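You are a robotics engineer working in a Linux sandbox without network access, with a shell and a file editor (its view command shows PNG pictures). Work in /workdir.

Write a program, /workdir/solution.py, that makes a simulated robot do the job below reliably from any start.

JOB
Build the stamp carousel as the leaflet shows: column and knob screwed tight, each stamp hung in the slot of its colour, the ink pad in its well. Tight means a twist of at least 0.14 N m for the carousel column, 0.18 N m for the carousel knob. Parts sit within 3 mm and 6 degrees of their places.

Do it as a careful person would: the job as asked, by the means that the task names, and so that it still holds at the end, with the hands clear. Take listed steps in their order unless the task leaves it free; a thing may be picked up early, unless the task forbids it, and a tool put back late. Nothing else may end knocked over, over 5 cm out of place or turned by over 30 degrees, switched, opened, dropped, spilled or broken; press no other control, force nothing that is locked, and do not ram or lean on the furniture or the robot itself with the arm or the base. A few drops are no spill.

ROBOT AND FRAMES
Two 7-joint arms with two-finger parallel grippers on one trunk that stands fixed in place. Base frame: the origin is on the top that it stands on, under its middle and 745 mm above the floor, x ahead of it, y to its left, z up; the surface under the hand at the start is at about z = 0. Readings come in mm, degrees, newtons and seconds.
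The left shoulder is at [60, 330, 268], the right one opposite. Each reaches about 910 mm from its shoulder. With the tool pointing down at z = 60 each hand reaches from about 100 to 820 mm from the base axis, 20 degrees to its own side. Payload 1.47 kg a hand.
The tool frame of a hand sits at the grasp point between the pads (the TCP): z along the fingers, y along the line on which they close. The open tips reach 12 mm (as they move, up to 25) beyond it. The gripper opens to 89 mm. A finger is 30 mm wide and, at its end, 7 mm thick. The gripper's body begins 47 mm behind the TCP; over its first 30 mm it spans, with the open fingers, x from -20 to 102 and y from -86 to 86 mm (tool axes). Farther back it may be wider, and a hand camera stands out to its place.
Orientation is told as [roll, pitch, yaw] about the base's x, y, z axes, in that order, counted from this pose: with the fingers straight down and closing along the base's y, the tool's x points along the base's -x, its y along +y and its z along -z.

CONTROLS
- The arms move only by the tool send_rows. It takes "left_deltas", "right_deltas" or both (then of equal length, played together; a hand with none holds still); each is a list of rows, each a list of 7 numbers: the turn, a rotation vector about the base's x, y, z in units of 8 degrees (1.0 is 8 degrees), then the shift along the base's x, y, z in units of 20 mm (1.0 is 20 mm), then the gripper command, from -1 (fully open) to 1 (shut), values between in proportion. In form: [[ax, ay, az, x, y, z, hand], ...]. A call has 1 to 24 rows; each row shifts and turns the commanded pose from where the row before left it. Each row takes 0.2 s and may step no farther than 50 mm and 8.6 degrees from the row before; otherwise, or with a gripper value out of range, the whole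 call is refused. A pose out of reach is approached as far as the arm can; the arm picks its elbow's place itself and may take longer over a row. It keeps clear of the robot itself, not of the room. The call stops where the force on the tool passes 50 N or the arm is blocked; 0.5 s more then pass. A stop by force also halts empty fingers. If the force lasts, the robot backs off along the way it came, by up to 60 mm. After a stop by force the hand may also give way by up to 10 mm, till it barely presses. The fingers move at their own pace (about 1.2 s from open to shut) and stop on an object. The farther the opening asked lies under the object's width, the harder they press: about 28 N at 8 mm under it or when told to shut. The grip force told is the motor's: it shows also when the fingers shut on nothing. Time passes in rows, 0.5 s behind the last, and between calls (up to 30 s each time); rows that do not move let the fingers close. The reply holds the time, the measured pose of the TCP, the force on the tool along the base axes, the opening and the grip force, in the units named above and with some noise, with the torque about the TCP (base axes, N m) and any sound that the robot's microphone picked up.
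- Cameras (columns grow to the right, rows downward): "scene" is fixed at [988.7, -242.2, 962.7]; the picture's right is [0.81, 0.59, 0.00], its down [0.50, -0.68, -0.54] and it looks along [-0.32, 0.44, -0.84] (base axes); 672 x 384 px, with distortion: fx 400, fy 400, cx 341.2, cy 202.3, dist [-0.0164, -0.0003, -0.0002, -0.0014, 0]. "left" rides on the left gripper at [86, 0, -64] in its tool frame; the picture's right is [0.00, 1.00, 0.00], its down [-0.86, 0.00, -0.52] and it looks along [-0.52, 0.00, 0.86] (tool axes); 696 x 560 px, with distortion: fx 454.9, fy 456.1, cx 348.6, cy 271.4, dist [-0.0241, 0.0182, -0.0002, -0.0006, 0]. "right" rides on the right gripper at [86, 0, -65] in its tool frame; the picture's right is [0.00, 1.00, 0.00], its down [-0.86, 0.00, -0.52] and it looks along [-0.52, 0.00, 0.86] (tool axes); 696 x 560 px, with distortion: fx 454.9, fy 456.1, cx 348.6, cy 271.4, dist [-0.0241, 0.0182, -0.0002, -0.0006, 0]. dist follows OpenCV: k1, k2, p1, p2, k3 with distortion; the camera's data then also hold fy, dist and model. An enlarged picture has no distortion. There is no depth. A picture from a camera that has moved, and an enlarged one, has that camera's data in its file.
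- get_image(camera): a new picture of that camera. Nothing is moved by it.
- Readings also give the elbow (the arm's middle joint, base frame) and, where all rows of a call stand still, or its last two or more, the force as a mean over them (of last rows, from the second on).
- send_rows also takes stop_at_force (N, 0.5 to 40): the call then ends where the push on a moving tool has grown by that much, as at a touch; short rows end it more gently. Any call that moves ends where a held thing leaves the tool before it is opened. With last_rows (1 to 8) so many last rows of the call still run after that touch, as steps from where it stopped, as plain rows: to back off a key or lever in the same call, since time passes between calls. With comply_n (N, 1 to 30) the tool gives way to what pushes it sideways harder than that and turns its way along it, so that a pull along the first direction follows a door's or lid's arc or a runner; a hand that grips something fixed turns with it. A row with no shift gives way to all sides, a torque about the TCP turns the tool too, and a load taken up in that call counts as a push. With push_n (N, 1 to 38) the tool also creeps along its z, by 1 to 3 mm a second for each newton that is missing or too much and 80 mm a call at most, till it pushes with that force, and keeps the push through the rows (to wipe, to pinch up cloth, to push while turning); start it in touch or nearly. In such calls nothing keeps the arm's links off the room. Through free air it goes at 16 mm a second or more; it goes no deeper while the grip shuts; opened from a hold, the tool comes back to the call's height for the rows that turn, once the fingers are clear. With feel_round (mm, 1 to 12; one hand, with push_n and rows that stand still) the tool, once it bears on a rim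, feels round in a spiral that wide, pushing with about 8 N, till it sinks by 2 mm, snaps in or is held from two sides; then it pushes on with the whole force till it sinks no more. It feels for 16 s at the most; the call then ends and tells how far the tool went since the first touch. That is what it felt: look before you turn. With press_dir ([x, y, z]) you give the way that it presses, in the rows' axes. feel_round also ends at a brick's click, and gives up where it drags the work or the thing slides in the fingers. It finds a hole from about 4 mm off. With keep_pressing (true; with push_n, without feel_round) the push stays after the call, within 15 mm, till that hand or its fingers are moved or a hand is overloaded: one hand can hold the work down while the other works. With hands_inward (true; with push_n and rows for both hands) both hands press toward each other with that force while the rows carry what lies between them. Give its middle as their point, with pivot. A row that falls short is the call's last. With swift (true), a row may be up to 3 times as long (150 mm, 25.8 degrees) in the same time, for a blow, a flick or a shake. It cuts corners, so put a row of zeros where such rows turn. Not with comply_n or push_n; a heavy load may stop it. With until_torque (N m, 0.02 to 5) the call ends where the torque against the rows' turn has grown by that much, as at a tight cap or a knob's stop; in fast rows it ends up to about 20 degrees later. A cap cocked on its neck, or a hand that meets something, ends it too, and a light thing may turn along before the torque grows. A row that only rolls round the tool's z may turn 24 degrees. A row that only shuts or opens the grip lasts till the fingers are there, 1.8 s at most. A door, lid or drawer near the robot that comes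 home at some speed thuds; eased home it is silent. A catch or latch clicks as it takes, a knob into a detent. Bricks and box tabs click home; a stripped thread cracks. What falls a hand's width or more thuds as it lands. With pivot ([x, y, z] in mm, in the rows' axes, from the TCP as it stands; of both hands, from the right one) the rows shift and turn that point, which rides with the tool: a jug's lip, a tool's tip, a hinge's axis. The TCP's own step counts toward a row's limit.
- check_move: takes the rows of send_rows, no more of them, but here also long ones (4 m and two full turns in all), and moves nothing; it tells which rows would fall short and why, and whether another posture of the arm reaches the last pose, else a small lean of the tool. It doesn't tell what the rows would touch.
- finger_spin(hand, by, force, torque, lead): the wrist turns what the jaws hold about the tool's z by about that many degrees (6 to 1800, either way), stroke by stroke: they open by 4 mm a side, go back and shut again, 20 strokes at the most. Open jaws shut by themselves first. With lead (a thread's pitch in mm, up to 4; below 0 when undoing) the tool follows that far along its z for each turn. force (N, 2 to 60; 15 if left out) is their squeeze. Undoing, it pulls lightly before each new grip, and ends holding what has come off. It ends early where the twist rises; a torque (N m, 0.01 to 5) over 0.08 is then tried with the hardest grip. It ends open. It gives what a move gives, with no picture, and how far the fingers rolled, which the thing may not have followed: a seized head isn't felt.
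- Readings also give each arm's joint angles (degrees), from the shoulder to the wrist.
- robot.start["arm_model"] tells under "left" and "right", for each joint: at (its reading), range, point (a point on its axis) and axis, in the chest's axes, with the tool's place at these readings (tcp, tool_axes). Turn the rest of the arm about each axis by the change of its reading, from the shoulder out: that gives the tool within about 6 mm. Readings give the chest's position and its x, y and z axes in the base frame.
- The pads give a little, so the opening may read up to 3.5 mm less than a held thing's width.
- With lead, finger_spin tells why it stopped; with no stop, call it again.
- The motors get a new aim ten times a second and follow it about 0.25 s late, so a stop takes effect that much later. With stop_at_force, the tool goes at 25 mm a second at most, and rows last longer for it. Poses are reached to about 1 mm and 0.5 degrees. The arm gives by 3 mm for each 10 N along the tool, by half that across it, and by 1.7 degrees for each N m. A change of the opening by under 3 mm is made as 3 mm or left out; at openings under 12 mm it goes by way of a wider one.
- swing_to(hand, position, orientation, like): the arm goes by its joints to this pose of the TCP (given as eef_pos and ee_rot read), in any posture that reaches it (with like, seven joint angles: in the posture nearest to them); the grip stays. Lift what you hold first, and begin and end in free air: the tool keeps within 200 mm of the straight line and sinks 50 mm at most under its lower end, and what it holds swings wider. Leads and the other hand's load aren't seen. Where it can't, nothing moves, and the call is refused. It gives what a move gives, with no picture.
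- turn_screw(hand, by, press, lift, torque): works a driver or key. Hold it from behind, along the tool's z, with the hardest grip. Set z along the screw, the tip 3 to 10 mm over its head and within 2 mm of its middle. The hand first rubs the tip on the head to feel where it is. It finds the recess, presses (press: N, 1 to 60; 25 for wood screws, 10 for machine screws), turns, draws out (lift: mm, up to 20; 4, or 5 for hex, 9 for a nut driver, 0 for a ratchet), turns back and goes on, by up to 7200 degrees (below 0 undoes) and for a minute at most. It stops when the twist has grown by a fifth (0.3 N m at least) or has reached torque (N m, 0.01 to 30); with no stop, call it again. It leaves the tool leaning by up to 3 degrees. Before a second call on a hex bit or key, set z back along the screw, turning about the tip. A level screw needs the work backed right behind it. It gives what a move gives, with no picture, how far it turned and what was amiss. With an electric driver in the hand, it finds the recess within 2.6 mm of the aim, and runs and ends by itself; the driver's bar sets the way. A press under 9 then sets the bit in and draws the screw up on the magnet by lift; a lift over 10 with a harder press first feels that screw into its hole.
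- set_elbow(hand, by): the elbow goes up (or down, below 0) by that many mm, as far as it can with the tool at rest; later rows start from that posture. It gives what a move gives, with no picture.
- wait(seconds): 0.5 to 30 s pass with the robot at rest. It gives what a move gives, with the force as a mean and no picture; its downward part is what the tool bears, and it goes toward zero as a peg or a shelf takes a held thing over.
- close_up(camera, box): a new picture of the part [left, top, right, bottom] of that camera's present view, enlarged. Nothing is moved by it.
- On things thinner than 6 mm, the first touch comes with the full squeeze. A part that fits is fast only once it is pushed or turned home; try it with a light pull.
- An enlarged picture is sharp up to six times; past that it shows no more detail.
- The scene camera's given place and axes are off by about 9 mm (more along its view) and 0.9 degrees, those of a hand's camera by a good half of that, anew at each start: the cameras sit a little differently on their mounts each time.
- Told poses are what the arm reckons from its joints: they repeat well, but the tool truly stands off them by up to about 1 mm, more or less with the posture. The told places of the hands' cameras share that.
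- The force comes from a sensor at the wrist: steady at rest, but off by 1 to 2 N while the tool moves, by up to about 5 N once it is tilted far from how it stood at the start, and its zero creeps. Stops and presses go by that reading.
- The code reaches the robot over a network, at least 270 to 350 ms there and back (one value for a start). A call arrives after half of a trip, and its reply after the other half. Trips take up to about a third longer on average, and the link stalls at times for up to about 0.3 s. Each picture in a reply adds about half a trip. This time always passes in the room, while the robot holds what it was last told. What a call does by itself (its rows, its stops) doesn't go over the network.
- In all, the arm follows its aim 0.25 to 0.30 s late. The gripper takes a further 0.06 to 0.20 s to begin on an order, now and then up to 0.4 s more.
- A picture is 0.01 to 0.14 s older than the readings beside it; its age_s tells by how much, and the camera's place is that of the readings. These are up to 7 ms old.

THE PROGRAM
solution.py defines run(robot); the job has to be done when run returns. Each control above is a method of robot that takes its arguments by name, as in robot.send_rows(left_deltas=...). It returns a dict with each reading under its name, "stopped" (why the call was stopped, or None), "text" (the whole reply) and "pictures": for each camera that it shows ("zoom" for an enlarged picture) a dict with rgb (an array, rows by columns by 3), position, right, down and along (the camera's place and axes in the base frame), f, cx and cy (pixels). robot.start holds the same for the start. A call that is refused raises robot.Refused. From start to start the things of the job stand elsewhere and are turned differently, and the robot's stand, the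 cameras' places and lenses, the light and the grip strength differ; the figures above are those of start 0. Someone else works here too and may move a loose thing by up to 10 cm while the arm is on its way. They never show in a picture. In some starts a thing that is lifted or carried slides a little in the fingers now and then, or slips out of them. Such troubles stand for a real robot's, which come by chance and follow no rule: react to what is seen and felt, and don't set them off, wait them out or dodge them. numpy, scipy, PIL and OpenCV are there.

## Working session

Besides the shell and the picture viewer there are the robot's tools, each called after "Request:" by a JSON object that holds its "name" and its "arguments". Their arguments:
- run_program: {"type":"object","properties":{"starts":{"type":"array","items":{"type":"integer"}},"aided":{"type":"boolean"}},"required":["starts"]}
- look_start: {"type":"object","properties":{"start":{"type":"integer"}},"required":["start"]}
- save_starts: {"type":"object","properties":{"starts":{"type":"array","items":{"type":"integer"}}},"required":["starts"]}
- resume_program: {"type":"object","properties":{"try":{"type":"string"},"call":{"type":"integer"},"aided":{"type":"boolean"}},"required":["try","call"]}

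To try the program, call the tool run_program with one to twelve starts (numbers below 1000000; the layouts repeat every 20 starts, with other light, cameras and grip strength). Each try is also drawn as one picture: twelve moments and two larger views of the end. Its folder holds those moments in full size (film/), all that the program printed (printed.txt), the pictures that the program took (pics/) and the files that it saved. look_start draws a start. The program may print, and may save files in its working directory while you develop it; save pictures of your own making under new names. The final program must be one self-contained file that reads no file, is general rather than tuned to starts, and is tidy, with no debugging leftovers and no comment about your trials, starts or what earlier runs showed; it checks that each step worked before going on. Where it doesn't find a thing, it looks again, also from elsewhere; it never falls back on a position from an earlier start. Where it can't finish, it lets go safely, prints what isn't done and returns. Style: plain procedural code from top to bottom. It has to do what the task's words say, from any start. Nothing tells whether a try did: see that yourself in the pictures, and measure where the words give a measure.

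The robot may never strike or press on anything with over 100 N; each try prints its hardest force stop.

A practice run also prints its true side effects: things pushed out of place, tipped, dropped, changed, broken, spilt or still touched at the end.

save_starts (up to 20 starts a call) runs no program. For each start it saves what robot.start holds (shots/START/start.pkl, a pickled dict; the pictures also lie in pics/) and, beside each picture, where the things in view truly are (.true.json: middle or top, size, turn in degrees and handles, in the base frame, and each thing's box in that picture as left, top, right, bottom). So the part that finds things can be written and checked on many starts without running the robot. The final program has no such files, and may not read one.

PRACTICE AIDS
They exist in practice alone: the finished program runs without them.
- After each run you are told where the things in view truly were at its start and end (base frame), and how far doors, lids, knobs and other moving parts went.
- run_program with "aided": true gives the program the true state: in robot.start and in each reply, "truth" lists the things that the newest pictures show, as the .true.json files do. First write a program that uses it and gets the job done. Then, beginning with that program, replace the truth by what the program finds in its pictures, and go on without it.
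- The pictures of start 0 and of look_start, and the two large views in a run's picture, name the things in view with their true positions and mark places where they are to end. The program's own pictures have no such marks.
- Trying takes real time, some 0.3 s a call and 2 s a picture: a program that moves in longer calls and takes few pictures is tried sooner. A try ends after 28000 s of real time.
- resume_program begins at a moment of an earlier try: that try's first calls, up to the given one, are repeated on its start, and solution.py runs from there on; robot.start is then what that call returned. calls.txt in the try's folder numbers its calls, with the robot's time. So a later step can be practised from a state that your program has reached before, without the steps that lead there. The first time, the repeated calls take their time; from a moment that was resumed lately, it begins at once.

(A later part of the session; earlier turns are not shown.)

```bash
cd /workdir && cat dev/p5.py
```

```text
# ---------------------------------------------------------------- looking round

LOOKOUTS = [("left", (540, 340, 330), -90), ("left", (550, 500, 320), 90), ("left", (540, 700, 320), -90),
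            ("left", (560, 0, 300), -90), ("right", (540, -260, 300), 90), ("left", (540, 160, 330), 90),
            ("left", (600, 540, 300), 180), ("right", (620, -120, 300), 180), ("left", (620, 260, 300), 180)]


def look_from(hand, pos, yaw):
    if not state["held"]:
        state["jaws"][hand] = FULL_OPENING
    travel(hand, np.array(pos, float), tool_rot(yaw))
    return look(hand)


def viewpoint(hand, point, roll, height, side=0.0):
    """A position and yaw from which the hand's camera, at this roll of the wrist, sees a point."""
    yaw = bearing(point - SHOULDER[hand]) - 180.0 + roll
    pos = point + tool_rot(yaw) @ [0.4 * (height + 64.0) - 86.0, side, -height]
    return drawn_in(hand, pos, 0.0, 630.0 - 0.6 * max(pos[2] - 220.0, 0.0)), yaw


def hand_for(point):
    return min(SHOULDER, key=lambda hand: np.linalg.norm(point - SHOULDER[hand]) - 100.0 * (hand == "left"))


def locate(name):
    """Looks for a thing whose place is not sure: round where it last was, then all over the table."""
    if name in things and name not in state["doubtful"]:
        return things[name]
    state["doubtful"].add(name)
    lookouts, views = LOOKOUTS, []
    if name in things:
        last = middle_of(things[name])
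        near = [(hand_for(last), *viewpoint(hand_for(last), last, roll, 280.0)) for roll in (70.0, -70.0)]
        lookouts = near + sorted(LOOKOUTS, key=lambda lookout: np.linalg.norm(lookout[1] - last))
    for lookout in lookouts:
        views.append(look_from(*lookout))
        review(views[-1])
        if name not in state["doubtful"] or not find([name], views[-3:], least=0.5):
            return things[name]
    if find([name], views, least=0.33):
        raise Trouble(f"the {name} is nowhere to be seen")
    return things[name]


def calibrate(hand, name, stations):
    """Learns how the hand's camera sits on its mount, from views all round a thing."""
    for _ in range(3):
        thing = locate(name)
        views = [look_from(hand, *viewpoint(hand, middle_of(thing), *station)) for station in stations]
        fitted, match = fit_flat(thing, views, (20, 12, 8, 4, 2, 1), 20.0, calibrate=hand)
        note("calibrated", hand, fitted, match, state["mount"][hand], against_truth(fitted))  #DBG
        if match > 0.7:
            accept(fitted)
            return views
        state["mount"][hand] = np.zeros(6)
        state["doubtful"].add(name)
    raise Trouble(f"the {hand} camera's views of the {name} do not agree")


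def survey():
    """Calibrates both cameras, finds the parts and maps the table."""
    for hand in SHOULDER:
        shift(hand, UP * max(320.0 - tool_pose(hand)[0][2], 0.0))
    views = [look_from(*LOOKOUTS[0])]
    find(["base"], views)
    views += calibrate("left", "base", [(140, 270, 60), (47, 190, 60), (-46, 270, -60), (-139, 190, -60)])
    views += [look_from(*lookout) for lookout in LOOKOUTS[1:4]]
    find_leaflet(views)
    find(["wheel"], views)
    views += calibrate("right", "wheel", [(-110, 230), (0, 170), (110, 230)])
    views.append(look_from(*LOOKOUTS[4]))
    missing = find([name for name in ("pad", *STAMPS, *STACK) if name not in things], views[5:] + views[1:5:2])
    for lookout in LOOKOUTS[5:]:
        if missing:
            views.append(look_from(*lookout))
            missing = find(missing, views[-1:], least=0.5)
    state["ground"][:] = 0.0
    for view in views:
        map_ground(view)


# ---------------------------------------------------------------- gripping

# Where a part can be held: (from height, to height, width, how far the fingertips go past the middle).
HOLDS = {"column": [(55, 95, 11.6, 13)], "ring": [(0, 8, 30, 3)], "wheel": [(6, 28, 24, 8)],
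         "sleeve": [(0, 16, 20, 5)], "dish": [(0, 14, 58, 4)], "knob": [(20, 31, 27.4, 8.5), (0, 20, 13.2, 7)],
         "stamp": [(38, 59, 22, 7.5), (3, 13, 27.8, 5)], "pad": [(0, 20, 77, -2), (0, 20, 51, -2)]}
HOVER, LIFT, SPARE = 90.0, 75.0, 14.0  # spare: how much wider than a part the fingers are opened


def overlap(thing, hold, pos, rot):
    """How much of the line along which the pads would touch the thing lies on them."""
    low, high, width, _ = hold
    line = (thing["pos"] + np.arange(low + 0.5, high)[:, None] * thing["rot"][:, 2] - pos) @ rot
    return int(((np.abs(line[:, 0]) < 13.0) & (line[:, 2] < tip_length(width) - 2.0)).sum())


def surroundings(thing):
    """The obstacles round a thing, what the fingertips must stay above, and the table's roughness."""
    under = [name for name in things if name == "base" and lowest(thing) > BASE_TOP - 5.0]
    maps = obstacles(without=[thing["name"], *under])
    return maps, np.maximum(np.maximum(maps[..., 0] - 0.8, tops_of([thing])), lowest(thing)), roughness()


def grasp_pose(thing, hold, closing, lean):
    """The tool's pose that closes on a thing along about this direction, leaning about it."""
    (low, high, width, depth), axis = hold, thing["rot"][:, 2]
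    if abs(axis[2]) > 0.85:
        down, across = -axis * np.sign(axis[2]), unit(closing - (closing @ axis) * axis)
    else:
        down, across, depth = -UP, unit(np.cross(axis, UP)), max(depth, 8.0 if width < 40.0 else 3.0)
    if thing["kind"] == "pad":
        across = thing["rot"][:, int(width > 60.0)]
    across = across * np.sign(across @ closing)
    along = turn(across * lean) @ down
    return (on_axis(thing, (low + high) / 2) + along * (depth - tip_length(width)),
            np.column_stack([np.cross(across, along), across, along]))


def make_grasp(thing, hand, hold, closing, lean, around):
    """A grasp, shifted and raised until the fingertips are clear, with its cost."""
    (pos, rot), (maps, floor, rough), width = grasp_pose(thing, hold, closing, lean), around, hold[2]
    along, opening = rot[:, 2], min(width + SPARE, FULL_OPENING)
    fingers = np.vstack([pos + along * (tip_length(width) - tip_length(gap)) + hand_points(round(gap))[0] @ rot.T
                         for gap in (width + 10.0, opening)])
    offsets = [slide * unit(flat(rot[:, 0])) for slide in (0.0, 7.0, -7.0)]
    offset = min((aside + UP * max((floor[cells(fingers + aside)] + 1.0 - fingers[:, 2]).max(), 0.0) for aside in offsets),
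                 key=lambda by: np.linalg.norm(by) + 10.0 * (overlap(thing, hold, pos + by, rot) < 4))
    pos, fingers = pos + offset, fingers + offset
    low_tips = fingers[fingers[:, 2] < lowest(thing) + 12.0]
    contact = overlap(thing, hold, pos, rot)
    cost = IMPOSSIBLE if contact < 4 else pose_cost(
        hand, [pos, pos - along * HOVER / 3, pos - along * HOVER, pos + UP * LIFT], rot, opening, maps)
    cost += (0.3 * max(7 - contact, 0) + 2.0 * HOLDS[thing["kind"]].index(hold) + 0.04 * abs(lean)
             + 4.0 * abs(rot[2, 1]) + 60.0 * rough[cells(low_tips)].max(initial=0.0)
             + 3.0 * sum(np.linalg.norm(turn_vector(rot @ failed.T)) % 180.0 < 35.0
                         for failed in state["failed"].get(thing["name"], [])))
    return {"hand": hand, "hold": hold, "lean": lean, "pos": pos, "rot": rot, "cost": cost,
            "held": dict(relative(thing, pos, rot), hand=hand, hold=hold)}


def grasps(thing, hands, holds, leans):
    """The possible grasps of a thing, the easiest first."""
    around, found = surroundings(thing), []
    for hold in holds:
        if thing["kind"] == "pad":
            closings = [sign * thing["rot"][:, int(hold[2] > 60.0)] for sign in (1, -1)]
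        elif abs(thing["rot"][2, 2]) > 0.85:
            closings = [heading(angle) for angle in range(0, 360, 15)]
        else:
            closings = [sign * np.cross(thing["rot"][:, 2], UP) for sign in (1, -1)]
        found += [make_grasp(thing, hand, hold, closing, lean, around) for hand in hands
                  for closing in closings for lean in leans
                  if abs(unit(closing)[2]) < 0.6 and np.linalg.norm(flat(thing["pos"] - SHOULDER[hand])) < 860.0]
    return sorted((grasp for grasp in found if grasp["cost"] < IMPOSSIBLE), key=lambda grasp: grasp["cost"])


def size_of(thing):
    return np.linalg.norm(corners_of(thing) - middle_of(thing), axis=1).max()


def approach(grasp):
    """Hovers before a grasp and looks; returns it corrected, or None if the thing is not as thought."""
    hand, name = grasp["hand"], grasp["held"]["name"]
    before = things[name]
    state["jaws"][hand] = min(grasp["hold"][2] + SPARE, FULL_OPENING)
    travel(hand, grasp["pos"] - grasp["rot"][:, 2] * HOVER, grasp["rot"])
    wide = look(hand)
    review(wide)
    thing = things[name]
    if np.linalg.norm(middle_of(thing) - middle_of(before)) > 15.0:
        return None
    thing, score = polish(thing, [look(hand, middle_of(thing), size_of(thing) + 10.0)], (3, 1.5, 0.7), enough=0.65)
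    note("seen", thing, score, "was", before, against_truth(thing))  #DBG
    if score < 0.42:
        state["doubtful"].add(name)
        if find([name], [wide], least=0.5) or np.linalg.norm(things[name]["pos"] - before["pos"]) < 10.0:
            state["refuted"].setdefault(name, []).append(before["pos"])
            state["doubtful"].add(name)
        return None
    accept(thing)
    if angle_between(thing["rot"][:, 2], before["rot"][:, 2]) > 20.0:
        return None
    better = make_grasp(thing, hand, grasp["hold"], grasp["rot"][:, 1], grasp["lean"], surroundings(thing))
    return better if better["cost"] < grasp["cost"] + 4.0 else None


def close_in(hand, pos, rot, way=45.0):
    """Moves along the fingers into a pose, feeling the last of the way; returns how far it fell short."""
    move(hand, pos - rot[:, 2] * way, rot)
    short = feel_along(hand, rot[:, 2] * way, force=5.0, step=4.0)
    if short:
        shift(hand, -rot[:, 2] * 2.0)
    return short


def grip(grasp):
    """Takes the thing with this grasp, and checks that it is between the fingers."""
    hand, hold, name = grasp["hand"], grasp["hold"], grasp["held"]["name"]
    short = close_in(hand, grasp["pos"], grasp["rot"])
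    reached = overlap(things[name], hold, *tool_pose(hand)) >= 3
    if not reached or not -4.5 < set_jaws(hand, 0.0) - hold[2] < 2.5:
        note("missed", short, reached, reading(hand, "opening"))  #DBG
        state["failed"].setdefault(name, []).append(grasp["rot"])
        set_jaws(hand, hold[2] + SPARE)
        shift(hand, -grasp["rot"][:, 2] * (HOVER - short))
        raise Trouble(f"the fingers did not get hold of the {name}")
    note("gripped", name, short, reading(hand, "opening"), reading(hand, "grip_force"))  #DBG
    state["held"] = dict(relative(things[name], *tool_pose(hand)), hand=hand, hold=hold, tries=0)
    del things[name]


def held_thing():
    """The held part where it now is; it must still be between the fingers."""
    held = state["held"]
    if reading(held["hand"], "opening") < held["hold"][2] - 5.0:
        raise Trouble(f"the {held['name']} slipped out of the fingers")
    return in_room(held, *tool_pose(held["hand"]))


def measure_held(view, blockers=()):
    """Measures how the part now sits in the fingers, as it may have slid or swung there."""
    thing, (pos, rot) = held_thing(), view["tool"]
    low, high = thing["hold"][:2]
    best = (thing, 0.0)
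    for slide, swung in [(0, 0), (4, 0), (0, 9), (0, -9), (8, 0), (4, 9), (4, -9), (2, 20), (2, -20), (13, 0)]:
        start = moved(thing, -UP * slide, rot[:, 1] * swung, about=on_axis(thing, (low + high) / 2))
        best = max(best, fit(start, [view], (3, 1.5, 0.6), (3, 1, 2), (1, 5, 3), rot, blockers), key=by_score)
        if best[1] > 0.66:
            break
    note("held", relative(best[0], pos, rot), best[1], "was", state["held"], against_truth(best[0]))  #DBG
    if best[1] < 0.4:
        raise Trouble(f"the {thing['name']} is not seen in the fingers")
    state["held"] = relative(best[0], pos, rot)


def let_go(spare=SPARE):
    thing = held_thing()
    set_jaws(thing["hand"], thing["hold"][2] + spare)
    state["held"] = None
    state["failed"].pop(thing["name"], None)
    things[thing["name"]] = new_thing(thing["name"], thing["pos"], thing["rot"])
    shift(thing["hand"], UP * 20.0, 7.0)
    shift(thing["hand"], UP * (LIFT - 20.0))


# ---------------------------------------------------------------- setting things down

def levelled(up, yaw):
    """The tool's orientation at this yaw in which a direction of its own frame points up."""
    return turn(UP * yaw) @ turn(swing(TOOL_DOWN @ up, UP)) @ TOOL_DOWN


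def free_spots(hand, radius, maps, origin):
    """Clear and even spots on the table that the left hand reaches well, as (cost, point)."""
    taken = (maps[..., 0] > 0.0).astype(np.float32)
    reach = {side: np.linalg.norm(GRID - SHOULDER[side][:2], axis=-1) for side in SHOULDER}
    cost = (300.0 * cv2.dilate(roughness(), disc(radius + 8.0)) + 300.0 * cv2.blur(roughness(), (int(radius) + 1,) * 2)
            + 0.015 * np.maximum(np.abs(reach["left"] - 520.0) - 50.0, 0.0) + 4.0 * cv2.blur(taken, (70, 70))
            + 0.003 * np.linalg.norm(GRID - origin[:2], axis=-1)
            + IMPOSSIBLE * (cv2.dilate(taken, disc(radius + 4.0)) + (reach["left"] > 670.0) + (reach[hand] > 690.0)))
    for point in state["bad spots"]:
        cost += 10.0 * (np.linalg.norm(GRID - point[:2], axis=-1) < 40.0)
    spots = []
    while len(spots) < 8 and cost.min() < IMPOSSIBLE:
        point = GRID.reshape(-1, 2)[cost.argmin()]
        spots.append((float(cost.min()), np.array([*point, 0.0])))
        cost[np.linalg.norm(GRID - point, axis=-1) < 35.0] = IMPOSSIBLE
    return spots


def resting_pose(held, rot, spot):
    """Where the tool stands when the held part touches the table at a spot, and the part there."""
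    thing = in_room(held, np.zeros(3), rot)
    pos = spot - flat(middle_of(thing)) - UP * lowest(thing)
    return pos, moved(thing, pos)


def resting_way(held):
    """How the held part can come to rest, upright or else on its side: what points up, and the cost."""
    axis = held["rot"][:, 2]
    side = unit(np.cross([0.0, 1.0, 0.0], axis))
    can_lie = held["kind"] not in ("ring", "wheel") and held["hold"] != HOLDS["pad"][1]
    for cost, up in [(0.0, axis), (12.0, -side * np.sign(side[2]))][:1 + can_lie]:
        rot, lean = levelled(up, 0.0), angle_between(up, -UP)
        fingers = resting_pose(held, rot, np.zeros(3))[0] + hand_points(round(held["hold"][2]))[0] @ rot.T
        if lean < 63.0 and fingers[:, 2].min() > -8.0:
            return up, cost + 0.04 * lean + 0.4 * max(lean - 50.0, 0.0) + 0.4 * max(1.0 - fingers[:, 2].min(), 0.0)
    return None, IMPOSSIBLE


def raising_cost(thing, maps):
    """How hard it will be to grip a lying part so that the left hand can stand it up."""
    hold, across = HOLDS[thing["kind"]][0], np.cross(thing["rot"][:, 2], UP)
    poses = [grasp_pose(thing, hold, sign * across, sign * -45.0) for sign in (1, -1)]
    return min(pose_cost("left", [pos + UP * 8.0, pos - rot[:, 2] * HOVER], rot, hold[2] + SPARE, maps)
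               for pos, rot in poses)


def plan_rest(held, origin, maps):
    """The best spot, not far from the origin, and turn of the tool for setting the held part down."""
    (up, way_cost), hand = resting_way(held), held["hand"]
    opening, best = min(held["hold"][2] + SPARE, FULL_OPENING), {"cost": IMPOSSIBLE}
    if way_cost >= IMPOSSIBLE:
        return best
    radius = np.linalg.norm(corners_of(resting_pose(held, levelled(up, 0.0), np.zeros(3))[1])[:, :2], axis=1).max()
    for spot_cost, spot in free_spots(hand, radius, maps, origin):
        for yaw in range(0, 360, 20):
            rot = levelled(up, yaw)
            pos, thing = resting_pose(held, rot, spot)
            cost = way_cost + spot_cost + pose_cost(hand, [pos, pos + UP * (BOARD_TOP + LIFT)], rot, opening, maps)
            if cost < best["cost"] and tilt_of(thing) > 45.0:
                cost += raising_cost(thing, maps)
            if cost < best["cost"]:
                best = {"cost": cost, "rot": rot, "spot": spot, "thing": thing}
    return best


def set_down():
    """Sets the held part down gently on a free spot."""
    hand = state["held"]["hand"]
    for _ in range(4):
        plan = plan_rest(state["held"], held_thing()["pos"], obstacles())
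        if plan["cost"] >= IMPOSSIBLE:
            break
        note("rest", plan["thing"], plan["cost"], yaw_and_lean(plan["rot"]))  #DBG
        travel(hand, resting_pose(state["held"], plan["rot"], plan["spot"])[0] + UP * (BOARD_TOP + LIFT), plan["rot"])
        planned = held_thing()
        measure_held(look(hand, middle_of(planned), size_of(planned) + 12.0))
        rot = turn(swing(held_thing()["rot"][:, 2], plan["thing"]["rot"][:, 2])) @ plan["rot"]
        if np.linalg.norm(turn_vector(rot @ plan["rot"].T)) > 8.0:
            continue
        move(hand, resting_pose(state["held"], rot, plan["spot"])[0] + UP * 34.0, rot)
        touched = feel_along(hand, -UP * 41.0, enough=BOARD_TOP + 9.0)
        note("touch", touched, held_thing(), reading(hand, "wrist_force"))  #DBG
        if touched and lowest(held_thing()) < BOARD_TOP + 9.0:
            return let_go()
        state["bad spots"].append(plan["spot"])
        shift(hand, UP * LIFT)
    raise Trouble(f"there is no place to set the {state['held']['name']} down")


def plan_relay(thing):
    """The grasp, of either hand, that best brings a part nearer or nearer to upright."""
    options = grasps(thing, SHOULDER, HOLDS[thing["kind"]], (0, -15, 15, -25, 25, -35, 35, -45, 45, -55, 55))
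    options = [(grasp, grasp["cost"] + resting_way(grasp["held"])[1]) for grasp in options]
    maps, tried, best = obstacles(without=[thing["name"]]), set(), (None, IMPOSSIBLE)
    for grasp, least_cost in sorted(options, key=by_score):
        key = (grasp["hand"], grasp["hold"], *np.round(grasp["held"]["rot"][:, 2], 1))
        if key not in tried and len(tried) < 12 and least_cost < best[1] - 3.0:
            tried.add(key)
            best = min(best, (grasp, grasp["cost"] + plan_rest(grasp["held"], thing["pos"], maps)["cost"]), key=by_score)
    return best[0]
```

```bash
cd /workdir && cat dev/p6.py dev/p9.py dev/wrap.py
```

```text
# ---------------------------------------------------------------- the parts' places

# The stack in the leaflet's order: height of each part's seat, and where it first comes to bear.
STACK = {"column": (18.0, 23.0), "ring": (68.0, 68.0), "wheel": (76.0, 76.0),
         "sleeve": (104.0, 104.0), "dish": (121.0, 121.0), "knob": (125.0, 131.0)}
STAMPS = [f"{colour} stamp" for colour in COLOURS]
COLUMN_TOP, WELL_FLOOR = 137.0, 12.0
HANG_DEPTH, ENTRY_RADIUS, ENTRY_RISE = 33.0, 97.0, 11.0  # a stamp's foot is this far below the wheel
THREADS = {"column": (1.25, 0.14), "knob": (1.0, 0.18)}  # pitch, and the twist that counts as tight
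STROKE, LAST_TURN = 280.0, {"column": 48.0, "knob": 100.0}  # how far the wrist turns in one grip


def place_of(name):
    """The part as it is to end."""
    base = things["base"]
    if name in STAMPS:
        wheel, rot = things["wheel"], turn(UP * 45.0 * STAMPS.index(name))
        pos = wheel["pos"] + wheel["rot"] @ rot[:, 0] * HANG_RADIUS - UP * HANG_DEPTH
        return new_thing(name, pos, turn(UP * bearing(wheel["rot"] @ rot[:, 0])))
    spot = [*WELL, WELL_FLOOR] if name == "pad" else [*STUD, STACK[name][0]]
    return new_thing(name, base["pos"] + base["rot"] @ spot, base["rot"])


def way_in(place):
    """Where a part hovers, and any other points that it passes, on the way to its place."""
    if place["kind"] == "stamp":
        entry = place["pos"] + place["rot"][:, 0] * (ENTRY_RADIUS - HANG_RADIUS) + UP * ENTRY_RISE
        return [entry + UP * 55.0, entry, place["pos"], place["pos"] + UP * LIFT]
    top = {"column": STUD_TOP, "pad": BASE_TOP}.get(place["name"], COLUMN_TOP)
    return [flat(place["pos"]) + UP * (top + 22.0), place["pos"]]


def placing_rots(held, place):
    """The tool's orientations in which the held part stands as its place needs."""
    up, yaw = held["rot"][:, 2], bearing(place["rot"][:, 0])
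    if held["kind"] in ("wheel", "pad"):
        yaw -= bearing(levelled(up, 0.0) @ held["rot"][:, 0])
    step = {"wheel": 360, "pad": 180, "stamp": 180}.get(held["kind"], 20)
    return [levelled(up, yaw + more) for more in range(0, 360, step)]


def plan_placing(held, place, maps):
    """The easiest orientation of the tool for putting the held part in its place, with its cost."""
    return min(((rot, pose_cost("left", [point - rot @ held["pos"] for point in way_in(place)], rot,
                                min(held["hold"][2] + SPARE, FULL_OPENING), maps))
                for rot in placing_rots(held, place)), key=by_score)


def obstacles_for(name):
    """The obstacles on a part's way in, without those that it is made to pass closely."""
    close = [] if name == "pad" else ["wheel", *STAMPS] if name in STAMPS else STACK
    return obstacles(without=[name, "base", *(other for other in state["placed"] if other in close)])


def plan_fetch(thing, most_cost):
    """A grasp with which the left hand can put the part straight into its place, if there is one."""
    if tilt_of(thing) > 25.0:
        return None
    place, maps, best, placing = place_of(thing["name"]), obstacles_for(thing["name"]), (None, most_cost), {}
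    for grasp in grasps(thing, ["left"], HOLDS[thing["kind"]][:1], (0, -12, 12, -20, 20, -30, 30)):
        cost, key = grasp["cost"] + 0.08 * abs(grasp["lean"]), grasp["lean"]
        if cost < best[1]:
            if key not in placing or thing["kind"] in ("wheel", "pad"):
                placing[key] = plan_placing(grasp["held"], place, maps)[1]
            best = min(best, (grasp, cost + placing[key]), key=by_score)
    return best[0]


def fetch(name):
    """Gets the part into the left hand, first bringing it nearer or standing it up if need be."""
    most_cost = 8.0
    for _ in range(10):
        thing = locate(name)
        direct = plan_fetch(thing, most_cost)
        grasp = direct or plan_relay(thing)
        if not grasp:
            grasp = direct = plan_fetch(thing, IMPOSSIBLE)
        if not grasp:
            state["doubtful"].add(name)
            raise Trouble(f"the hands cannot get at the {name}")
        note("plan", name, "direct" if direct else "relay", grasp["hand"], grasp["hold"], grasp["lean"], grasp["cost"], grasp["pos"], yaw_and_lean(grasp["rot"]))  #DBG
        grasp = approach(grasp)
        if grasp:
            grip(grasp)
            shift(grasp["hand"], UP * 30.0, 10.0)
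            held_thing()
            shift(grasp["hand"], UP * (LIFT - 30.0))
            held_thing()
            if direct:
                return
            set_down()
            most_cost = IMPOSSIBLE
    raise Trouble(f"the {name} could not be brought into the left hand")


# ---------------------------------------------------------------- putting parts in place

def built(but=None):
    return [things[name] for name in state["placed"] if name != but]


def check_base(view, blockers):
    base, match = fit_flat(things["base"], [view], (4, 2, 1), 4.0, blockers=blockers)
    note("base", base, match, base["pos"] - things["base"]["pos"])  #DBG
    if match < 0.4:
        state["doubtful"].add("base")
        raise Trouble("the base is not where it was")
    accept(base)


def check_column(view, blockers):
    """Measures where the column stands; where it is hidden, the base tells that."""
    column, match = fit(things["column"], [view], (2, 1, 0.5), (2, 2, 0.1), (0.1, 0.1, 3), blockers=blockers)
    note("column", column, match, column["pos"] - place_of("column")["pos"])  #DBG
    if match > 0.55:
        accept(moved(things["base"], flat(column["pos"] - place_of("column")["pos"])))
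    else:
        check_base(look("left"), [things["column"], *blockers])


def refit_wheel(wheel, view, blockers):
    """Measures how the wheel is turned and tilted, as it is free to do both."""
    return fit(wheel, [view], (4, 2, 0.8), (0.5, 0.5, 0.1), (0.7, 0.7, 4), blockers=blockers)


def find_slots():
    """Looks at the wheel on its column, and tells by the colours how it is turned."""
    seat = place_of("wheel")
    for roll in (0.0, 110.0, -110.0):
        view = look_from("left", *viewpoint("left", seat["pos"], roll, 190.0))
        turned = [moved(seat, turned=UP * yaw, about=seat["pos"]) for yaw in range(0, 360, 5)]
        wheel, match = refit_wheel(max(turned, key=lambda wheel: colour_match(wheel, view)), view, built("wheel"))
        note("slots", wheel, match, colour_match(wheel, view), against_truth(wheel))  #DBG
        if match > 0.55 and colour_match(wheel, view) > 0.2:
            turn_wheel_to(bearing(wheel["rot"][:, 0]))
            accept(wheel)
            return
    state["doubtful"].add("base")
    raise Trouble("the wheel is not where it was")


def sight_place(name):
    """Measures the held part and its place, in one picture if it can show both; returns the place."""
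    thing = held_thing()
    if name in STAMPS:
        view = look("left", (middle_of(thing) + on_axis(place_of(name), HANG_DEPTH)) / 2, 68.0)
    else:
        view = look("left", middle_of(thing) - UP * 12.0 * (name in STACK), size_of(thing) + 20.0)
    measure_held(view, built())
    if name in STAMPS:
        wheel, match = refit_wheel(things["wheel"], view, [held_thing(), *built("wheel")])
        note("wheel", wheel, match, against_truth(wheel))  #DBG
        if match > 0.6:
            accept(wheel)
    elif name in ("column", "pad"):
        check_base(look("left"), [held_thing(), *built()])
    elif name != "wheel":  # the wheel hides all that is under it
        check_column(view, [held_thing(), *built("column")])
    return place_of(name)


def hover_with(name):
    """Brings the held part over the start of its way in, measuring again until it is true to it."""
    place = place_of(name)
    rot, cost = plan_placing(state["held"], place, obstacles_for(name))
    if cost >= IMPOSSIBLE:
        raise Trouble(f"the way to the {name}'s place is not free")
    travel("left", way_in(place)[0] - rot @ state["held"]["pos"], rot)
    for _ in range(3):
        place = sight_place(name)
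        here, here_rot = tool_pose("left")
        rot = levelled(state["held"]["rot"][:, 2], yaw_and_lean(here_rot)[0])
        if state["held"]["kind"] in ("wheel", "pad", "stamp"):
            rot = min(placing_rots(state["held"], place), key=lambda option: np.linalg.norm(option - here_rot))
        pos = way_in(place)[0] - rot @ state["held"]["pos"]
        move("left", pos, rot, 6.0)
        if np.linalg.norm(flat(pos - here)) < 3.0 and np.linalg.norm(turn_vector(rot @ here_rot.T)) < 3.5:
            return place
    raise Trouble(f"the {name} does not line up with its place")


def lower_into_place(name):
    """Lowers the held part onto its seat, feeling for the hole, and lets go once it bears there."""
    hover_with(name)
    seat = WELL_FLOOR if name == "pad" else STACK[name][1]
    for _ in range(4):
        touched = feel_along("left", UP * (seat - 4.5 - held_thing()["pos"][2]), enough=7.0)
        gap = held_thing()["pos"][2] - seat
        note("lowered", touched, gap, reading("left", "wrist_force"), against_truth(held_thing()))  #DBG
        if gap < 2.5:
            break
        stand_still("left", 4, push_n=8, feel_round=3, press_dir=[0, 0, -1])
    if gap > 2.5 or not (touched or reading("left", "wrist_force")[2] > 3.0):
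        state["doubtful"].add("base")
        raise Trouble(f"the {name} does not come to bear on its seat")
    let_go(12.0)


def turn_wheel_to(yaw):
    """Takes note that the wheel, with the stamps on it, now stands at this yaw."""
    hub, angle = things["wheel"]["pos"], yaw - bearing(things["wheel"]["rot"][:, 0])
    for name in ("wheel", *state["placed"].intersection(STAMPS)):
        things[name] = moved(things[name], turned=UP * angle, about=hub)


def straighten_wheel():
    """Turns the wheel back to the leaflet's position, by the held stamp in its slot."""
    stamp, hub = held_thing(), things["wheel"]["pos"]
    yaw = bearing(on_axis(stamp, 25.0) - hub) - 45.0 * STAMPS.index(stamp["name"])
    astray = wrap(bearing(things["base"]["rot"][:, 0]) - yaw)
    if 1.5 < abs(astray) < 25.0:
        turn_about("left", hub, astray)
    turn_wheel_to(bearing(on_axis(held_thing(), 25.0) - hub) - 45.0 * STAMPS.index(stamp["name"]))


def hang(name):
    """Slides the held stamp's neck along its slot, and lowers it until it hangs by its head."""
    place = hover_with(name)
    if feel_along("left", way_in(place)[1] - held_thing()["pos"], force=5.0, step=5.0) > 2.0:
        raise Trouble(f"something is in the {name}'s way")
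    short = feel_along("left", flat(place["pos"] - held_thing()["pos"]), force=5.0, step=3.0, enough=1.5)
    note("slid", short, held_thing(), place)  #DBG
    if short > 1.5:
        raise Trouble(f"the {name} does not go into its slot")
    straighten_wheel()
    touched = feel_along("left", UP * (place_of(name)["pos"][2] - 1.0 - held_thing()["pos"][2]), force=3.0, enough=4.0)
    note("hung", touched, held_thing(), place_of(name), reading("left", "wrist_force"))  #DBG
    let_go(7.0)


def leave_slot():
    """Takes a held stamp whose foot is under the wheel back out along its slot."""
    stamp, hub = held_thing(), things["wheel"]["pos"]
    out = flat(stamp["pos"] - hub)
    if stamp["pos"][2] < hub[2] and np.linalg.norm(out) < ENTRY_RADIUS:
        shift("left", UP * (hub[2] - HANG_DEPTH + ENTRY_RISE - stamp["pos"][2]), 4.0)
        shift("left", unit(out) * ENTRY_RADIUS - out, 5.0)


def seen_in_place(name, view):
    """Whether the view shows the part in its place; a threaded one may still stand high."""
    place, blockers = place_of(name), built(name)
    heights = sorted(set(STACK[name])) if name in THREADS else [place["pos"][2]]
    thing, match = max((fit(moved(place, UP * (height - place["pos"][2])), [view], (3.5, 1.5, 0.6), 2, (2, 2, 4),
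                            blockers=blockers) for height in heights), key=by_score)
    miss = np.hypot(np.linalg.norm(flat(thing["pos"] - place["pos"])),
                    thing["pos"][2] - np.clip(thing["pos"][2], heights[0], heights[-1]))
    note("in place?", thing, match, colour_match(thing, view), miss, thing["pos"] - place["pos"], against_truth(thing))  #DBG
    if match < 0.45 or colour_match(thing, view) < 0.25 or miss > 2.8 or tilt_of(thing) > 5.0:
        return False
    accept(thing if name in ("wheel", *STAMPS) else dict(place, pos=np.append(place["pos"][:2], thing["pos"][2])))
    return True


def is_in_place(name, hovering):
    """Looks at the part's place, from where the hand hovers and, failing that, from other sides."""
    place = place_of(name)
    point, half = middle_of(place), size_of(place) + 14.0
    if hovering and seen_in_place(name, look("left", point, half)):
        return True
    for roll in (0.0, 100.0, -100.0):
        pos, yaw = viewpoint("left", point, roll, 230.0 - point[2])
        travel("left", pos, tool_rot(yaw))
        if seen_in_place(name, look("left", point, half)):
            return True
    return False


# ---------------------------------------------------------------- screwing

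def twist_about(point):
    """The moment on the left tool about the plumb line through a point (N m)."""
    lever = (tool_pose("left")[0] - point) / 1000.0
    return (reading("left", "moment") + np.cross(lever, reading("left", "wrist_force")))[2]


def roll(angle, **options):
    count = 1 + int(abs(angle) / 22.0)
    step = -tool_pose("left")[1][:, 2] * angle / count
    return send("left", [(step, np.zeros(3))] * count, **options)


def reach_round(name, pos, rot, width):
    state["jaws"]["left"] = width + SPARE
    travel("left", pos - rot[:, 2] * HOVER, rot)
    if close_in("left", pos, rot, 60.0) > 3.0:
        raise Trouble(f"the fingers do not get round the {name}")


def pinch(name, width):
    if abs(set_jaws("left", max(width - 10.0, 0.0)) - width) > 4.0:
        raise Trouble(f"the {name} is not between the fingers")


def run_in(name, angle):
    """Turns a threaded part down, stroke by stroke, by this angle or until it is snug; returns how far."""
    width, turned = HOLDS[name][0][2], 0.0
    pos = grasp_pose(place_of(name), HOLDS[name][0], heading(0.0), 0.0)[0]
    rot = tool_rot(bearing(pos - SHOULDER["left"]) - 180.0 + STROKE / 2)
    if np.linalg.norm(tool_pose("left")[0] - pos) > 5.0:
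        reach_round(name, pos, rot, width)
    while turned < angle - 10.0:
        pinch(name, width)
        snug = roll(-min(angle - turned, STROKE), until_torque=0.15)["stopped"]
        set_jaws("left", width + 10.0)
        turned += yaw_sweep("left", pos, rot)
        note("stroke", turned, snug, tool_pose("left")[0] - pos, reading("left", "joint angles"), truth_of(name))  #DBG
        roll(yaw_sweep("left", pos, rot))
        if snug:
            move("left", pos, rot)
            break
    return turned


def reach_for_foot(width):
    """Brings the fingers round the column's foot, leaning so that the hand passes the shaft."""
    shift("left", UP * LIFT)
    point, maps = on_axis(place_of("column"), 18.0), obstacles(without=["base", "column"])
    rots = [turn(UP * yaw) @ tool_rot(0.0, (0.0, 30.0, 0.0)) for yaw in range(0, 360, 15)]
    rot = min(rots, key=lambda rot: max(
        pose_cost("left", [point - option[:, 2] * back for back in (14.0, 14.0 + HOVER)], option, width + SPARE, maps)
        for option in (rot, turn(-UP * LAST_TURN["column"]) @ rot)))
    reach_round("column", point - rot[:, 2] * 14.0, rot, width)


def tighten(name):
    """Grips a part where it is widest and twists it in small steps; returns the twist reached."""
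    axis, width = place_of(name)["pos"], 2 * max(tube[3] for tube in TUBES[name])
    if name == "column":
        reach_for_foot(width)
    stand_still("left", 3)
    rest, twists, reached = twist_about(axis), [0.0], 0.0
    pinch(name, width)
    while reached < THREADS[name][1] + 0.06 and len(twists) <= LAST_TURN[name] / 4.0:
        turn_about("left", axis, -4.0)
        twists.append(twist_about(axis) - rest)
        reached = max(reached, np.mean(twists[-2:]))
    set_jaws("left", width + SPARE)
    note("twists", np.array(twists) * 100, "rest", rest, twist_about(axis), truth_of(name))  #DBG
    shift("left", -tool_pose("left")[1][:, 2] * HOVER)
    return reached


def stands_high_by(name):
    """How far a threaded part stands over its seat, felt with the shut fingertips on its top."""
    top = on_axis(place_of(name), TUBES[name][-1][1] + tip_length(0.0))
    state["jaws"]["left"] = 0.0
    travel("left", top + UP * 25.0, tool_rot(bearing(top - SHOULDER["left"]) - 180.0))
    set_jaws("left", 0.0)
    touched = feel_along("left", top - UP * 4.0 - tool_pose("left")[0], force=3.0, enough=6.5)
    height = tool_pose("left")[0][2] - top[2]
    note("top", name, touched, height, truth_of(name))  #DBG
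    shift("left", UP * LIFT)
    if not touched:
        state["doubtful"].add("base")
        raise Trouble(f"the {name} is not felt in its place")
    return height


def screw_tight(name):
    """Runs a threaded part in, to just short of its thread's end, and tightens it."""
    (seat, start), (pitch, need) = STACK[name], THREADS[name]
    to_go, twist = 360.0 * (start - seat) / pitch - 25.0, 0.0
    for _ in range(8):
        to_go -= run_in(name, max(to_go, STROKE) if twist < need / 2 else 0.0)
        twist = tighten(name)
        if twist > need + 0.01:
            break
    if twist < need:
        raise Trouble(f"the {name} does not get tight")
    if stands_high_by(name) > 2.5:
        raise Trouble(f"the {name} is not screwed down")
    things[name] = place_of(name)


# ---------------------------------------------------------------- the job

def recover(keep=None):
    """After a trouble: gets the hand clear, and sets down what it holds, unless that is to be kept."""
    held = state["held"]
    if held:
        set_jaws(held["hand"], 0.0)
        if reading(held["hand"], "opening") < held["hold"][2] - 5.0:
            fallen = in_room(held, *tool_pose(held["hand"]))
            things[held["name"]] = new_thing(held["name"], fallen["pos"] - UP * lowest(fallen), fallen["rot"])
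            state["doubtful"].add(held["name"])
            state["held"] = held = None
        elif held["kind"] == "stamp":
            leave_slot()
    for hand in state["at work"]:
        if not held and reading(hand, "opening") > 5.0:
            set_jaws(hand, max(reading(hand, "opening") + 8.0, state["jaws"][hand]))
        pos, rot = tool_pose(hand)
        heights = [height for height in range(0, 160, 10) if posture(hand, pos + UP * height, rot)]
        shift(hand, UP * min(max(heights, default=0.0), max(240.0 - pos[2], 0.0)), 12.0)
    if held and (held["name"] != keep or held["tries"] != 1 or "base" in state["doubtful"]):
        set_down()


def put_in_place(name):
    """Fetches a part, puts it in its place and checks that it is there."""
    if not state["held"]:
        if name in state["tried"] and is_in_place(name, False):
            return
        state["tried"].discard(name)
        state["placed"].discard(name)
        fetch(name)
    state["held"]["tries"] += 1
    (hang if name in STAMPS else lower_into_place)(name)
    state["tried"].add(name)
    if not is_in_place(name, True):
        state["doubtful"].add(name)
        raise Trouble(f"the {name} is not seen in its place")


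def do_step(name):
    """Does one step of the leaflet, starting it over after a trouble; tells whether it is done."""
    for attempt in range(6):
        try:
            if attempt or state["held"]:
                recover(keep=name)
            locate("base")
            if name in STAMPS and (attempt or "wheel" in state["doubtful"]):
                find_slots()
            put_in_place(name)
            state["placed"].add(name)
            if name in THREADS:
                screw_tight(name)
            return True
        except Trouble as trouble:
            note("TROUBLE", trouble)  #DBG
            print(f"{name}: {trouble}")
    state["placed"].discard(name)
    return False


def ease_of(name):
    """Stamps that stand upright and near come first: that clears room for the others."""
    thing = things.get(name)
    return np.linalg.norm(thing["pos"] - SHOULDER["left"]) + 10.0 * tilt_of(thing) if thing else np.inf


def inspect():
    """Looks at the carousel from three sides; a stamp or pad that is not seen in place is not done."""
    find_slots()
    unseen = state["placed"] - set(STACK)
    for roll in (0.0, 120.0, -120.0):
        if unseen:
            view = look_from("left", *viewpoint("left", place_of("wheel")["pos"], roll, 190.0))
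            unseen = {name for name in unseen if not seen_in_place(name, view)}
    state["placed"] -= unseen


def build():
    survey()
    if not all(do_step(name) for name in STACK):
        return
    state["doubtful"].add("wheel")  # tightening the knob may have turned it
    for last_round in (False, True):
        for name in (*sorted(STAMPS, key=ease_of), "pad"):
            if name not in state["placed"]:
                do_step(name)
        if state["held"]:
            recover()
        if not last_round:
            inspect()


def withdraw():
    """Sets down whatever is still held, and takes the hands clear."""
    try:
        if state["held"]:
            recover()
    except Trouble:
        if state["held"]:
            feel_along(state["held"]["hand"], -UP * lowest(held_thing()))
            let_go()
    for hand in list(state["at work"]):
        park(hand)


def begin(robot):
    things.clear()
    state.update({
        "robot": robot, "readings": robot.start, "gain": {}, "held": None,
        "jaws": dict.fromkeys(SHOULDER, FULL_OPENING), "mount": {hand: np.zeros(6) for hand in SHOULDER},
        "ground": np.zeros((*GRID.shape[:2], 4), np.float32), "at work": set(SHOULDER),
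        "placed": set(), "tried": set(), "doubtful": set(), "refuted": {}, "failed": {}, "bad spots": []})


def run(robot):
    begin(robot)
    for stage in (build, withdraw):
        try:
            stage()
        except Trouble as trouble:
            print(f"Stopped: {trouble}")
    missing = [name for name in (*STACK, *STAMPS, "pad") if name not in state["placed"]]
    print(f"Not done: {', '.join(missing)}." if missing else "The carousel is built.")

# ---- development wrapper
import time as _time, pickle as _pickle, traceback as _tb, base64 as _b64
_out = [None]
def _fmt(a):
    if isinstance(a, (float, np.floating)): return '%.2f' % a
    if isinstance(a, np.ndarray): return '[' + ' '.join('%.1f' % x for x in a.ravel()) + ']'
    if isinstance(a, (list, tuple)): return '[' + ' '.join(_fmt(x) for x in a) + ']'
    if isinstance(a, dict) and 'kind' in a: return '<%s %s t%.1f>%.0f y%.1f>' % (a['name'], _fmt(a['pos']), tilt_of(a), bearing(a['rot'][:, 2]), bearing(a['rot'][:, 0]))
    return str(a)
def note(*a):
    s = '%d %.0fs ' % (state.get('ncall', 0), state['readings']['time'] if 'readings' in state else 0) + ' '.join(_fmt(x) for x in a)
    if _out[0]: _out[0].write(s + '\n')
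    elif state.get('verbose'): print(s)
_order = order
_SKIP = ('robot', 'readings', 'log', 'snaps', 'truth', 'ground', 'grounds')
def restore():
    import zlib; a, b, g = _pickle.loads(zlib.decompress(_b64.b64decode(SNAP))); state.update(a); things.clear(); things.update(b)
    state['ground'] = np.dstack([cv2.resize(x.astype(np.float32), GRID.shape[1::-1], interpolation=cv2.INTER_NEAREST) for x in g])
def order(name, **k):
    state['snaps'].setdefault(state['ncall'], _pickle.dumps(({a: b for a, b in state.items() if a not in _SKIP}, things)))
    r = _order(name, **k); state['ncall'] = state.get('ncall', 0) + 1
    rd = state['readings']
    state['log'].append((name, k, {a: b for a, b in rd.items() if a not in ('pictures', 'truth')}, r.get('truth'),
                         {c: {a: b for a, b in p.items() if a != 'rgb'} for c, p in r.get('pictures', {}).items()}))
    if r.get('truth'): state['truth'].update({t['name']: t for t in r['truth']})
    ex = [l for l in r['text'].split('\n') if not l.startswith(('left_', 'right_', 'chest', 'time', 'left joints', 'right joints', 'taken', 'stops so', 'hardest')) and 'times; it has' not in l]
    if ex: note('   >>', name, ' | '.join(ex)[:600])
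    return r
def truth(n): return next(t for k, t in state['truth'].items() if n in k)
_run = run
def run(robot):
    _out[0] = open('out.txt', 'w', buffering=1); t = _time.time(); c = _time.process_time()
    state['log'] = []; state['ncall'] = 0; state['snaps'] = {}; state['truth'] = {x['name']: x for x in robot.start.get('truth') or []}
    try:
        if 'main' in globals(): begin(robot); main()
        else: _run(robot)
    except Exception:
        note('CRASH', _tb.format_exc()); print(_tb.format_exc()[-300:])
    note('real', _time.time() - t, 'cpu', _time.process_time() - c)
    state['snaps'].setdefault(state['ncall'], _pickle.dumps(({a: b for a, b in state.items() if a not in _SKIP}, things)))
    _pickle.dump({'snaps': state['snaps'], 'log': state['log'], 'mount': state.get('mount'), 'gain': state.get('gain'), 'things': things, 'ground': state.get('ground')}, open('log.pkl', 'wb'))
_TN = {'base': 'carousel base', 'pad': 'pad tin'}
def truth_of(n):
    k = _TN.get(n) or (n.split()[0] + ' office' if 'stamp' in n else n)
    t = next((t for a, t in state.get('truth', {}).items() if k in a), None)
    return '' if t is None else 'T%s y%s t%s' % (t['centre'], t['yaw'], t['tilt'])
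def against_truth(th):
    n = th['name']; k = _TN.get(n) or (n.split()[0] + ' office' if 'stamp' in n else n)
    t = next((t for a, t in state.get('truth', {}).items() if k in a), None)
    if t is None: return ''
    return 'E%s t%s y%s' % (_fmt(on_axis(th, t['size'][2] / 2) - t['centre']), t['tilt'], t['yaw'])
```

```bash
cd /workdir && ls runs | tail -20 | tr '\n' ' '; echo; grep -h "calibrated" runs/02[12]*/out.txt | cut -c1-150; cat sm.sh lg.sh; ls runs/022_start3
```

```text
019_start7 019_start9 020_start15 020_start7 021_start0 021_start10 021_start19 021_start4 021_start7 021_start9 022_start1 022_start12 022_start13 022_start16 022_start19 022_start2 022_start3 022_start5 022_start8 022_start9 
16 34s calibrated left <base [541.3 200.4 -0.0] t0.0>-151 y13.5> 0.99 [-2.0 4.6 -15.4 -0.0 -0.4 0.2] E[1.3 0.4 -0.0] t0 y14.0
29 69s calibrated right <wheel [472.2 -103.1 10.3] t0.5>105 y100.0> 0.89 [-3.9 -5.7 -4.7 0.1 0.2 0.0] E[0.2 0.1 2.3] t0 y100.0
16 34s calibrated left <base [587.4 252.7 -0.0] t0.0>-24 y179.1> 0.98 [-4.2 -4.6 -5.9 0.2 -0.1 -0.6] E[-1.6 -0.3 -0.0] t0 y179.0
30 70s calibrated right <wheel [504.4 -133.0 10.9] t0.1>39 y-66.4> 0.88 [-0.0 0.7 -11.2 0.3 -0.1 0.3] E[-0.6 -1.0 2.9] t0 y-66.0
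16 35s calibrated left <base [558.8 245.7 -0.0] t0.7>-113 y-142.7> 0.91 [-8.5 4.5 1.7 -0.4 -0.8 0.1] E[-0.3 0.5 -0.0] t0 y-142.0
29 72s calibrated right <wheel [480.7 -173.9 9.0] t0.4>124 y80.7> 0.89 [-3.4 2.4 -9.0 -0.4 -0.0 0.2] E[-0.3 0.2 1.0] t0 y80.0
16 36s calibrated left <base [594.7 227.5 -0.0] t0.0>-106 y-92.7> 1.00 [0.1 2.5 -3.5 -0.0 0.0 -0.3] E[-0.3 0.5 -0.0] t0 y-93.0
30 72s calibrated right <wheel [491.2 -134.8 8.8] t0.1>-144 y-12.1> 0.92 [-3.7 -6.7 -9.0 0.1 0.3 -0.3] E[0.2 0.2 0.8] t0 y-12.0
15 34s calibrated left <base [535.9 253.2 -0.0] t0.0>-20 y-131.6> 0.99 [-2.3 -3.8 -0.5 0.1 0.2 0.3] E[-0.1 0.2 -0.0] t0 y-132.0
29 70s calibrated right <wheel [503.1 -152.7 9.0] t0.4>57 y175.4> 0.89 [-0.7 -1.4 -6.6 -0.4 -0.1 -0.5] E[0.2 0.4 1.0] t0 y175.0
15 34s calibrated left <base [563.7 256.8 -0.0] t1.0>-98 y76.9> 0.84 [-2.8 2.0 -4.2 -0.4 1.3 0.4] E[0.7 -0.4 -0.0] t0 y77.0
29 72s calibrated right <wheel [475.0 -174.3 9.9] t0.8>137 y-156.1> 0.89 [0.8 0.5 9.8 -0.7 1.0 0.1] E[-0.1 -0.2 1.9] t0 y-156.0
17 35s calibrated left <base [550.8 239.4 -0.0] t0.0>5 y-112.1> 0.98 [-0.5 6.7 -0.2 -0.2 0.1 -0.4] E[-0.2 0.4 -0.0] t0 y-112.0
30 68s calibrated right <wheel [483.7 -109.1 8.9] t0.2>-165 y15.3> 0.91 [-4.9 3.8 -6.6 0.0 -0.5 0.1] E[-0.3 -0.1 0.9] t0 y15.0
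15 33s calibrated left <base [551.4 267.4 0.0] t0.0>153 y-26.8> 1.00 [-5.0 -7.1 8.5 -0.0 -0.4 -0.1] E[0.4 0.4 0.0] t0 y-27.0
28 67s calibrated right <wheel [555.7 -193.9 8.6] t5.4>-90 y6.9> 0.90 [3.4 6.3 -17.1 -0.4 -0.1 -0.3] E[-0.3 -0.2 1.5] t5 y7.0
16 34s calibrated left <base [575.1 267.4 0.0] t0.0>-97 y90.5> 0.99 [0.7 3.1 -5.0 -0.4 0.0 0.7] E[0.1 -0.6 0.0] t0 y91.0
30 71s calibrated right <wheel [487.8 -193.3 11.3] t5.8>-93 y-4.4> 0.87 [-2.7 3.1 -2.0 0.1 0.4 0.2] E[-0.3 -0.7 4.2] t6 y-4.0
15 34s calibrated left <base [570.4 228.4 -0.0] t0.0>-130 y-156.5> 0.99 [0.7 3.1 -4.0 0.1 -0.1 0.7] E[1.4 0.4 -0.0] t0 y-156.0
29 72s calibrated right <wheel [472.5 -103.4 7.9] t0.4>126 y99.8> 0.91 [-8.8 -5.6 -5.3 0.0 0.2 -0.2] E[0.4 -0.3 -0.1] t0 y100.0
16 34s calibrated left <base [559.1 245.9 -0.0] t0.0>-51 y-142.3> 0.99 [-8.7 5.4 2.0 -0.3 -0.7 -0.1] E[0.1 0.9 -0.0] t0 y-142.0
30 71s calibrated right <wheel [480.5 -173.7 8.3] t0.3>93 y80.9> 0.89 [-4.7 2.5 -8.3 -0.3 0.2 0.1] E[-0.5 0.4 0.3] t0 y80.0
16 34s calibrated left <base [553.6 268.3 -0.0] t0.0>174 y9.9> 0.95 [0.4 -5.4 -5.4 0.3 -0.1 -0.3] E[0.6 0.3 -0.0] t0 y10.0
30 72s calibrated right <wheel [472.4 -103.6 10.2] t0.4>117 y99.8> 0.90 [-3.7 -2.4 -10.3 -0.6 -0.5 0.2] E[0.3 -0.5 2.2] t0 y100.0
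16 34s calibrated left <base [598.9 269.8 -0.0] t0.0>77 y-81.0> 1.00 [0.1 -2.7 -4.3 0.1 0.3 -0.3] E[-0.1 -0.2 -0.0] t0 y-81.0
30 70s calibrated right <wheel [482.5 -193.9 9.8] t5.6>-86 y-149.2> 0.91 [0.2 3.7 -5.3 0.2 -0.1 0.8] E[0.6 -0.2 1.8] t6 y-149.0
15 33s calibrated left <base [512.5 270.7 -0.0] t0.0>49 y-104.7> 0.96 [4.5 2.0 -11.2 0.5 0.5 -0.3] E[0.5 -0.3 -0.0] t0 y-105.0
28 69s calibrated right <wheel [492.3 -184.8 9.3] t6.0>-89 y84.2> 0.92 [5.5 -3.7 -5.8 -0.2 0.4 0.2] E[0.3 -0.3 1.3] t6 y84.0
17 36s calibrated left <base [615.0 213.9 0.0] t0.0>151 y-14.8> 0.98 [1.2 1.0 1.6 -0.2 -0.1 -0.3] E[0.0 -0.1 0.0] t0 y-15.0
31 72s calibrated right <wheel [474.4 -175.6 7.5] t0.3>39 y-97.4> 0.89 [-1.8 0.3 -4.3 -0.2 -0.1 0.2] E[-0.6 0.5 -0.5] t0 y-97.0
15 34s calibrated left <base [563.5 257.5 0.0] t0.0>-15 y-103.3> 0.69 [0.6 2.5 -4.2 -0.3 0.8 0.3] E[0.5 0.5 0.0] t0 y77.0
27 60s calibrated left <base [563.5 257.4 0.0] t0.0>-11 y-103.4> 0.70 [0.3 2.2 -4.3 -0.3 0.8 0.3] E[0.5 0.4 0.0] t0 y77.0
39 86s calibrated left <base [563.4 257.4 0.0] t0.0>-20 y-103.2> 0.70 [0.5 2.6 -4.2 -0.3 0.8 0.2] E[0.4 0.4 0.0] t0 y77.0
#!/bin/bash
# sm.sh RUNNO : troubles and oddities of all starts of a run
for d in runs/$1_start*; do echo "== $(basename $d) $(tail -1 $d/out.txt | cut -c1-60)"; grep -E "TROUBLE|CRASH|leant|heard|Error|missed" $d/out.txt | sed 's/; the commanded pose is now the measured one//; s/ stamp//g; s/   >> send_rows//; s/stopped in row//' | cut -c1-110 | head -${2:-12}; done
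#!/bin/bash
# lg.sh RUN from to [extra-exclude]
awk -v a=$2 -v b=$3 '$1+0>=a && $1+0<=b' runs/$1/out.txt | grep -v -E "  at |torque grew|changed by as much${4:+|$4}" | sed 's/ stamp//g' | cut -c1-${W:-210}
calls.txt
film.png
log.pkl
out.txt
printed.txt
solution.py
```

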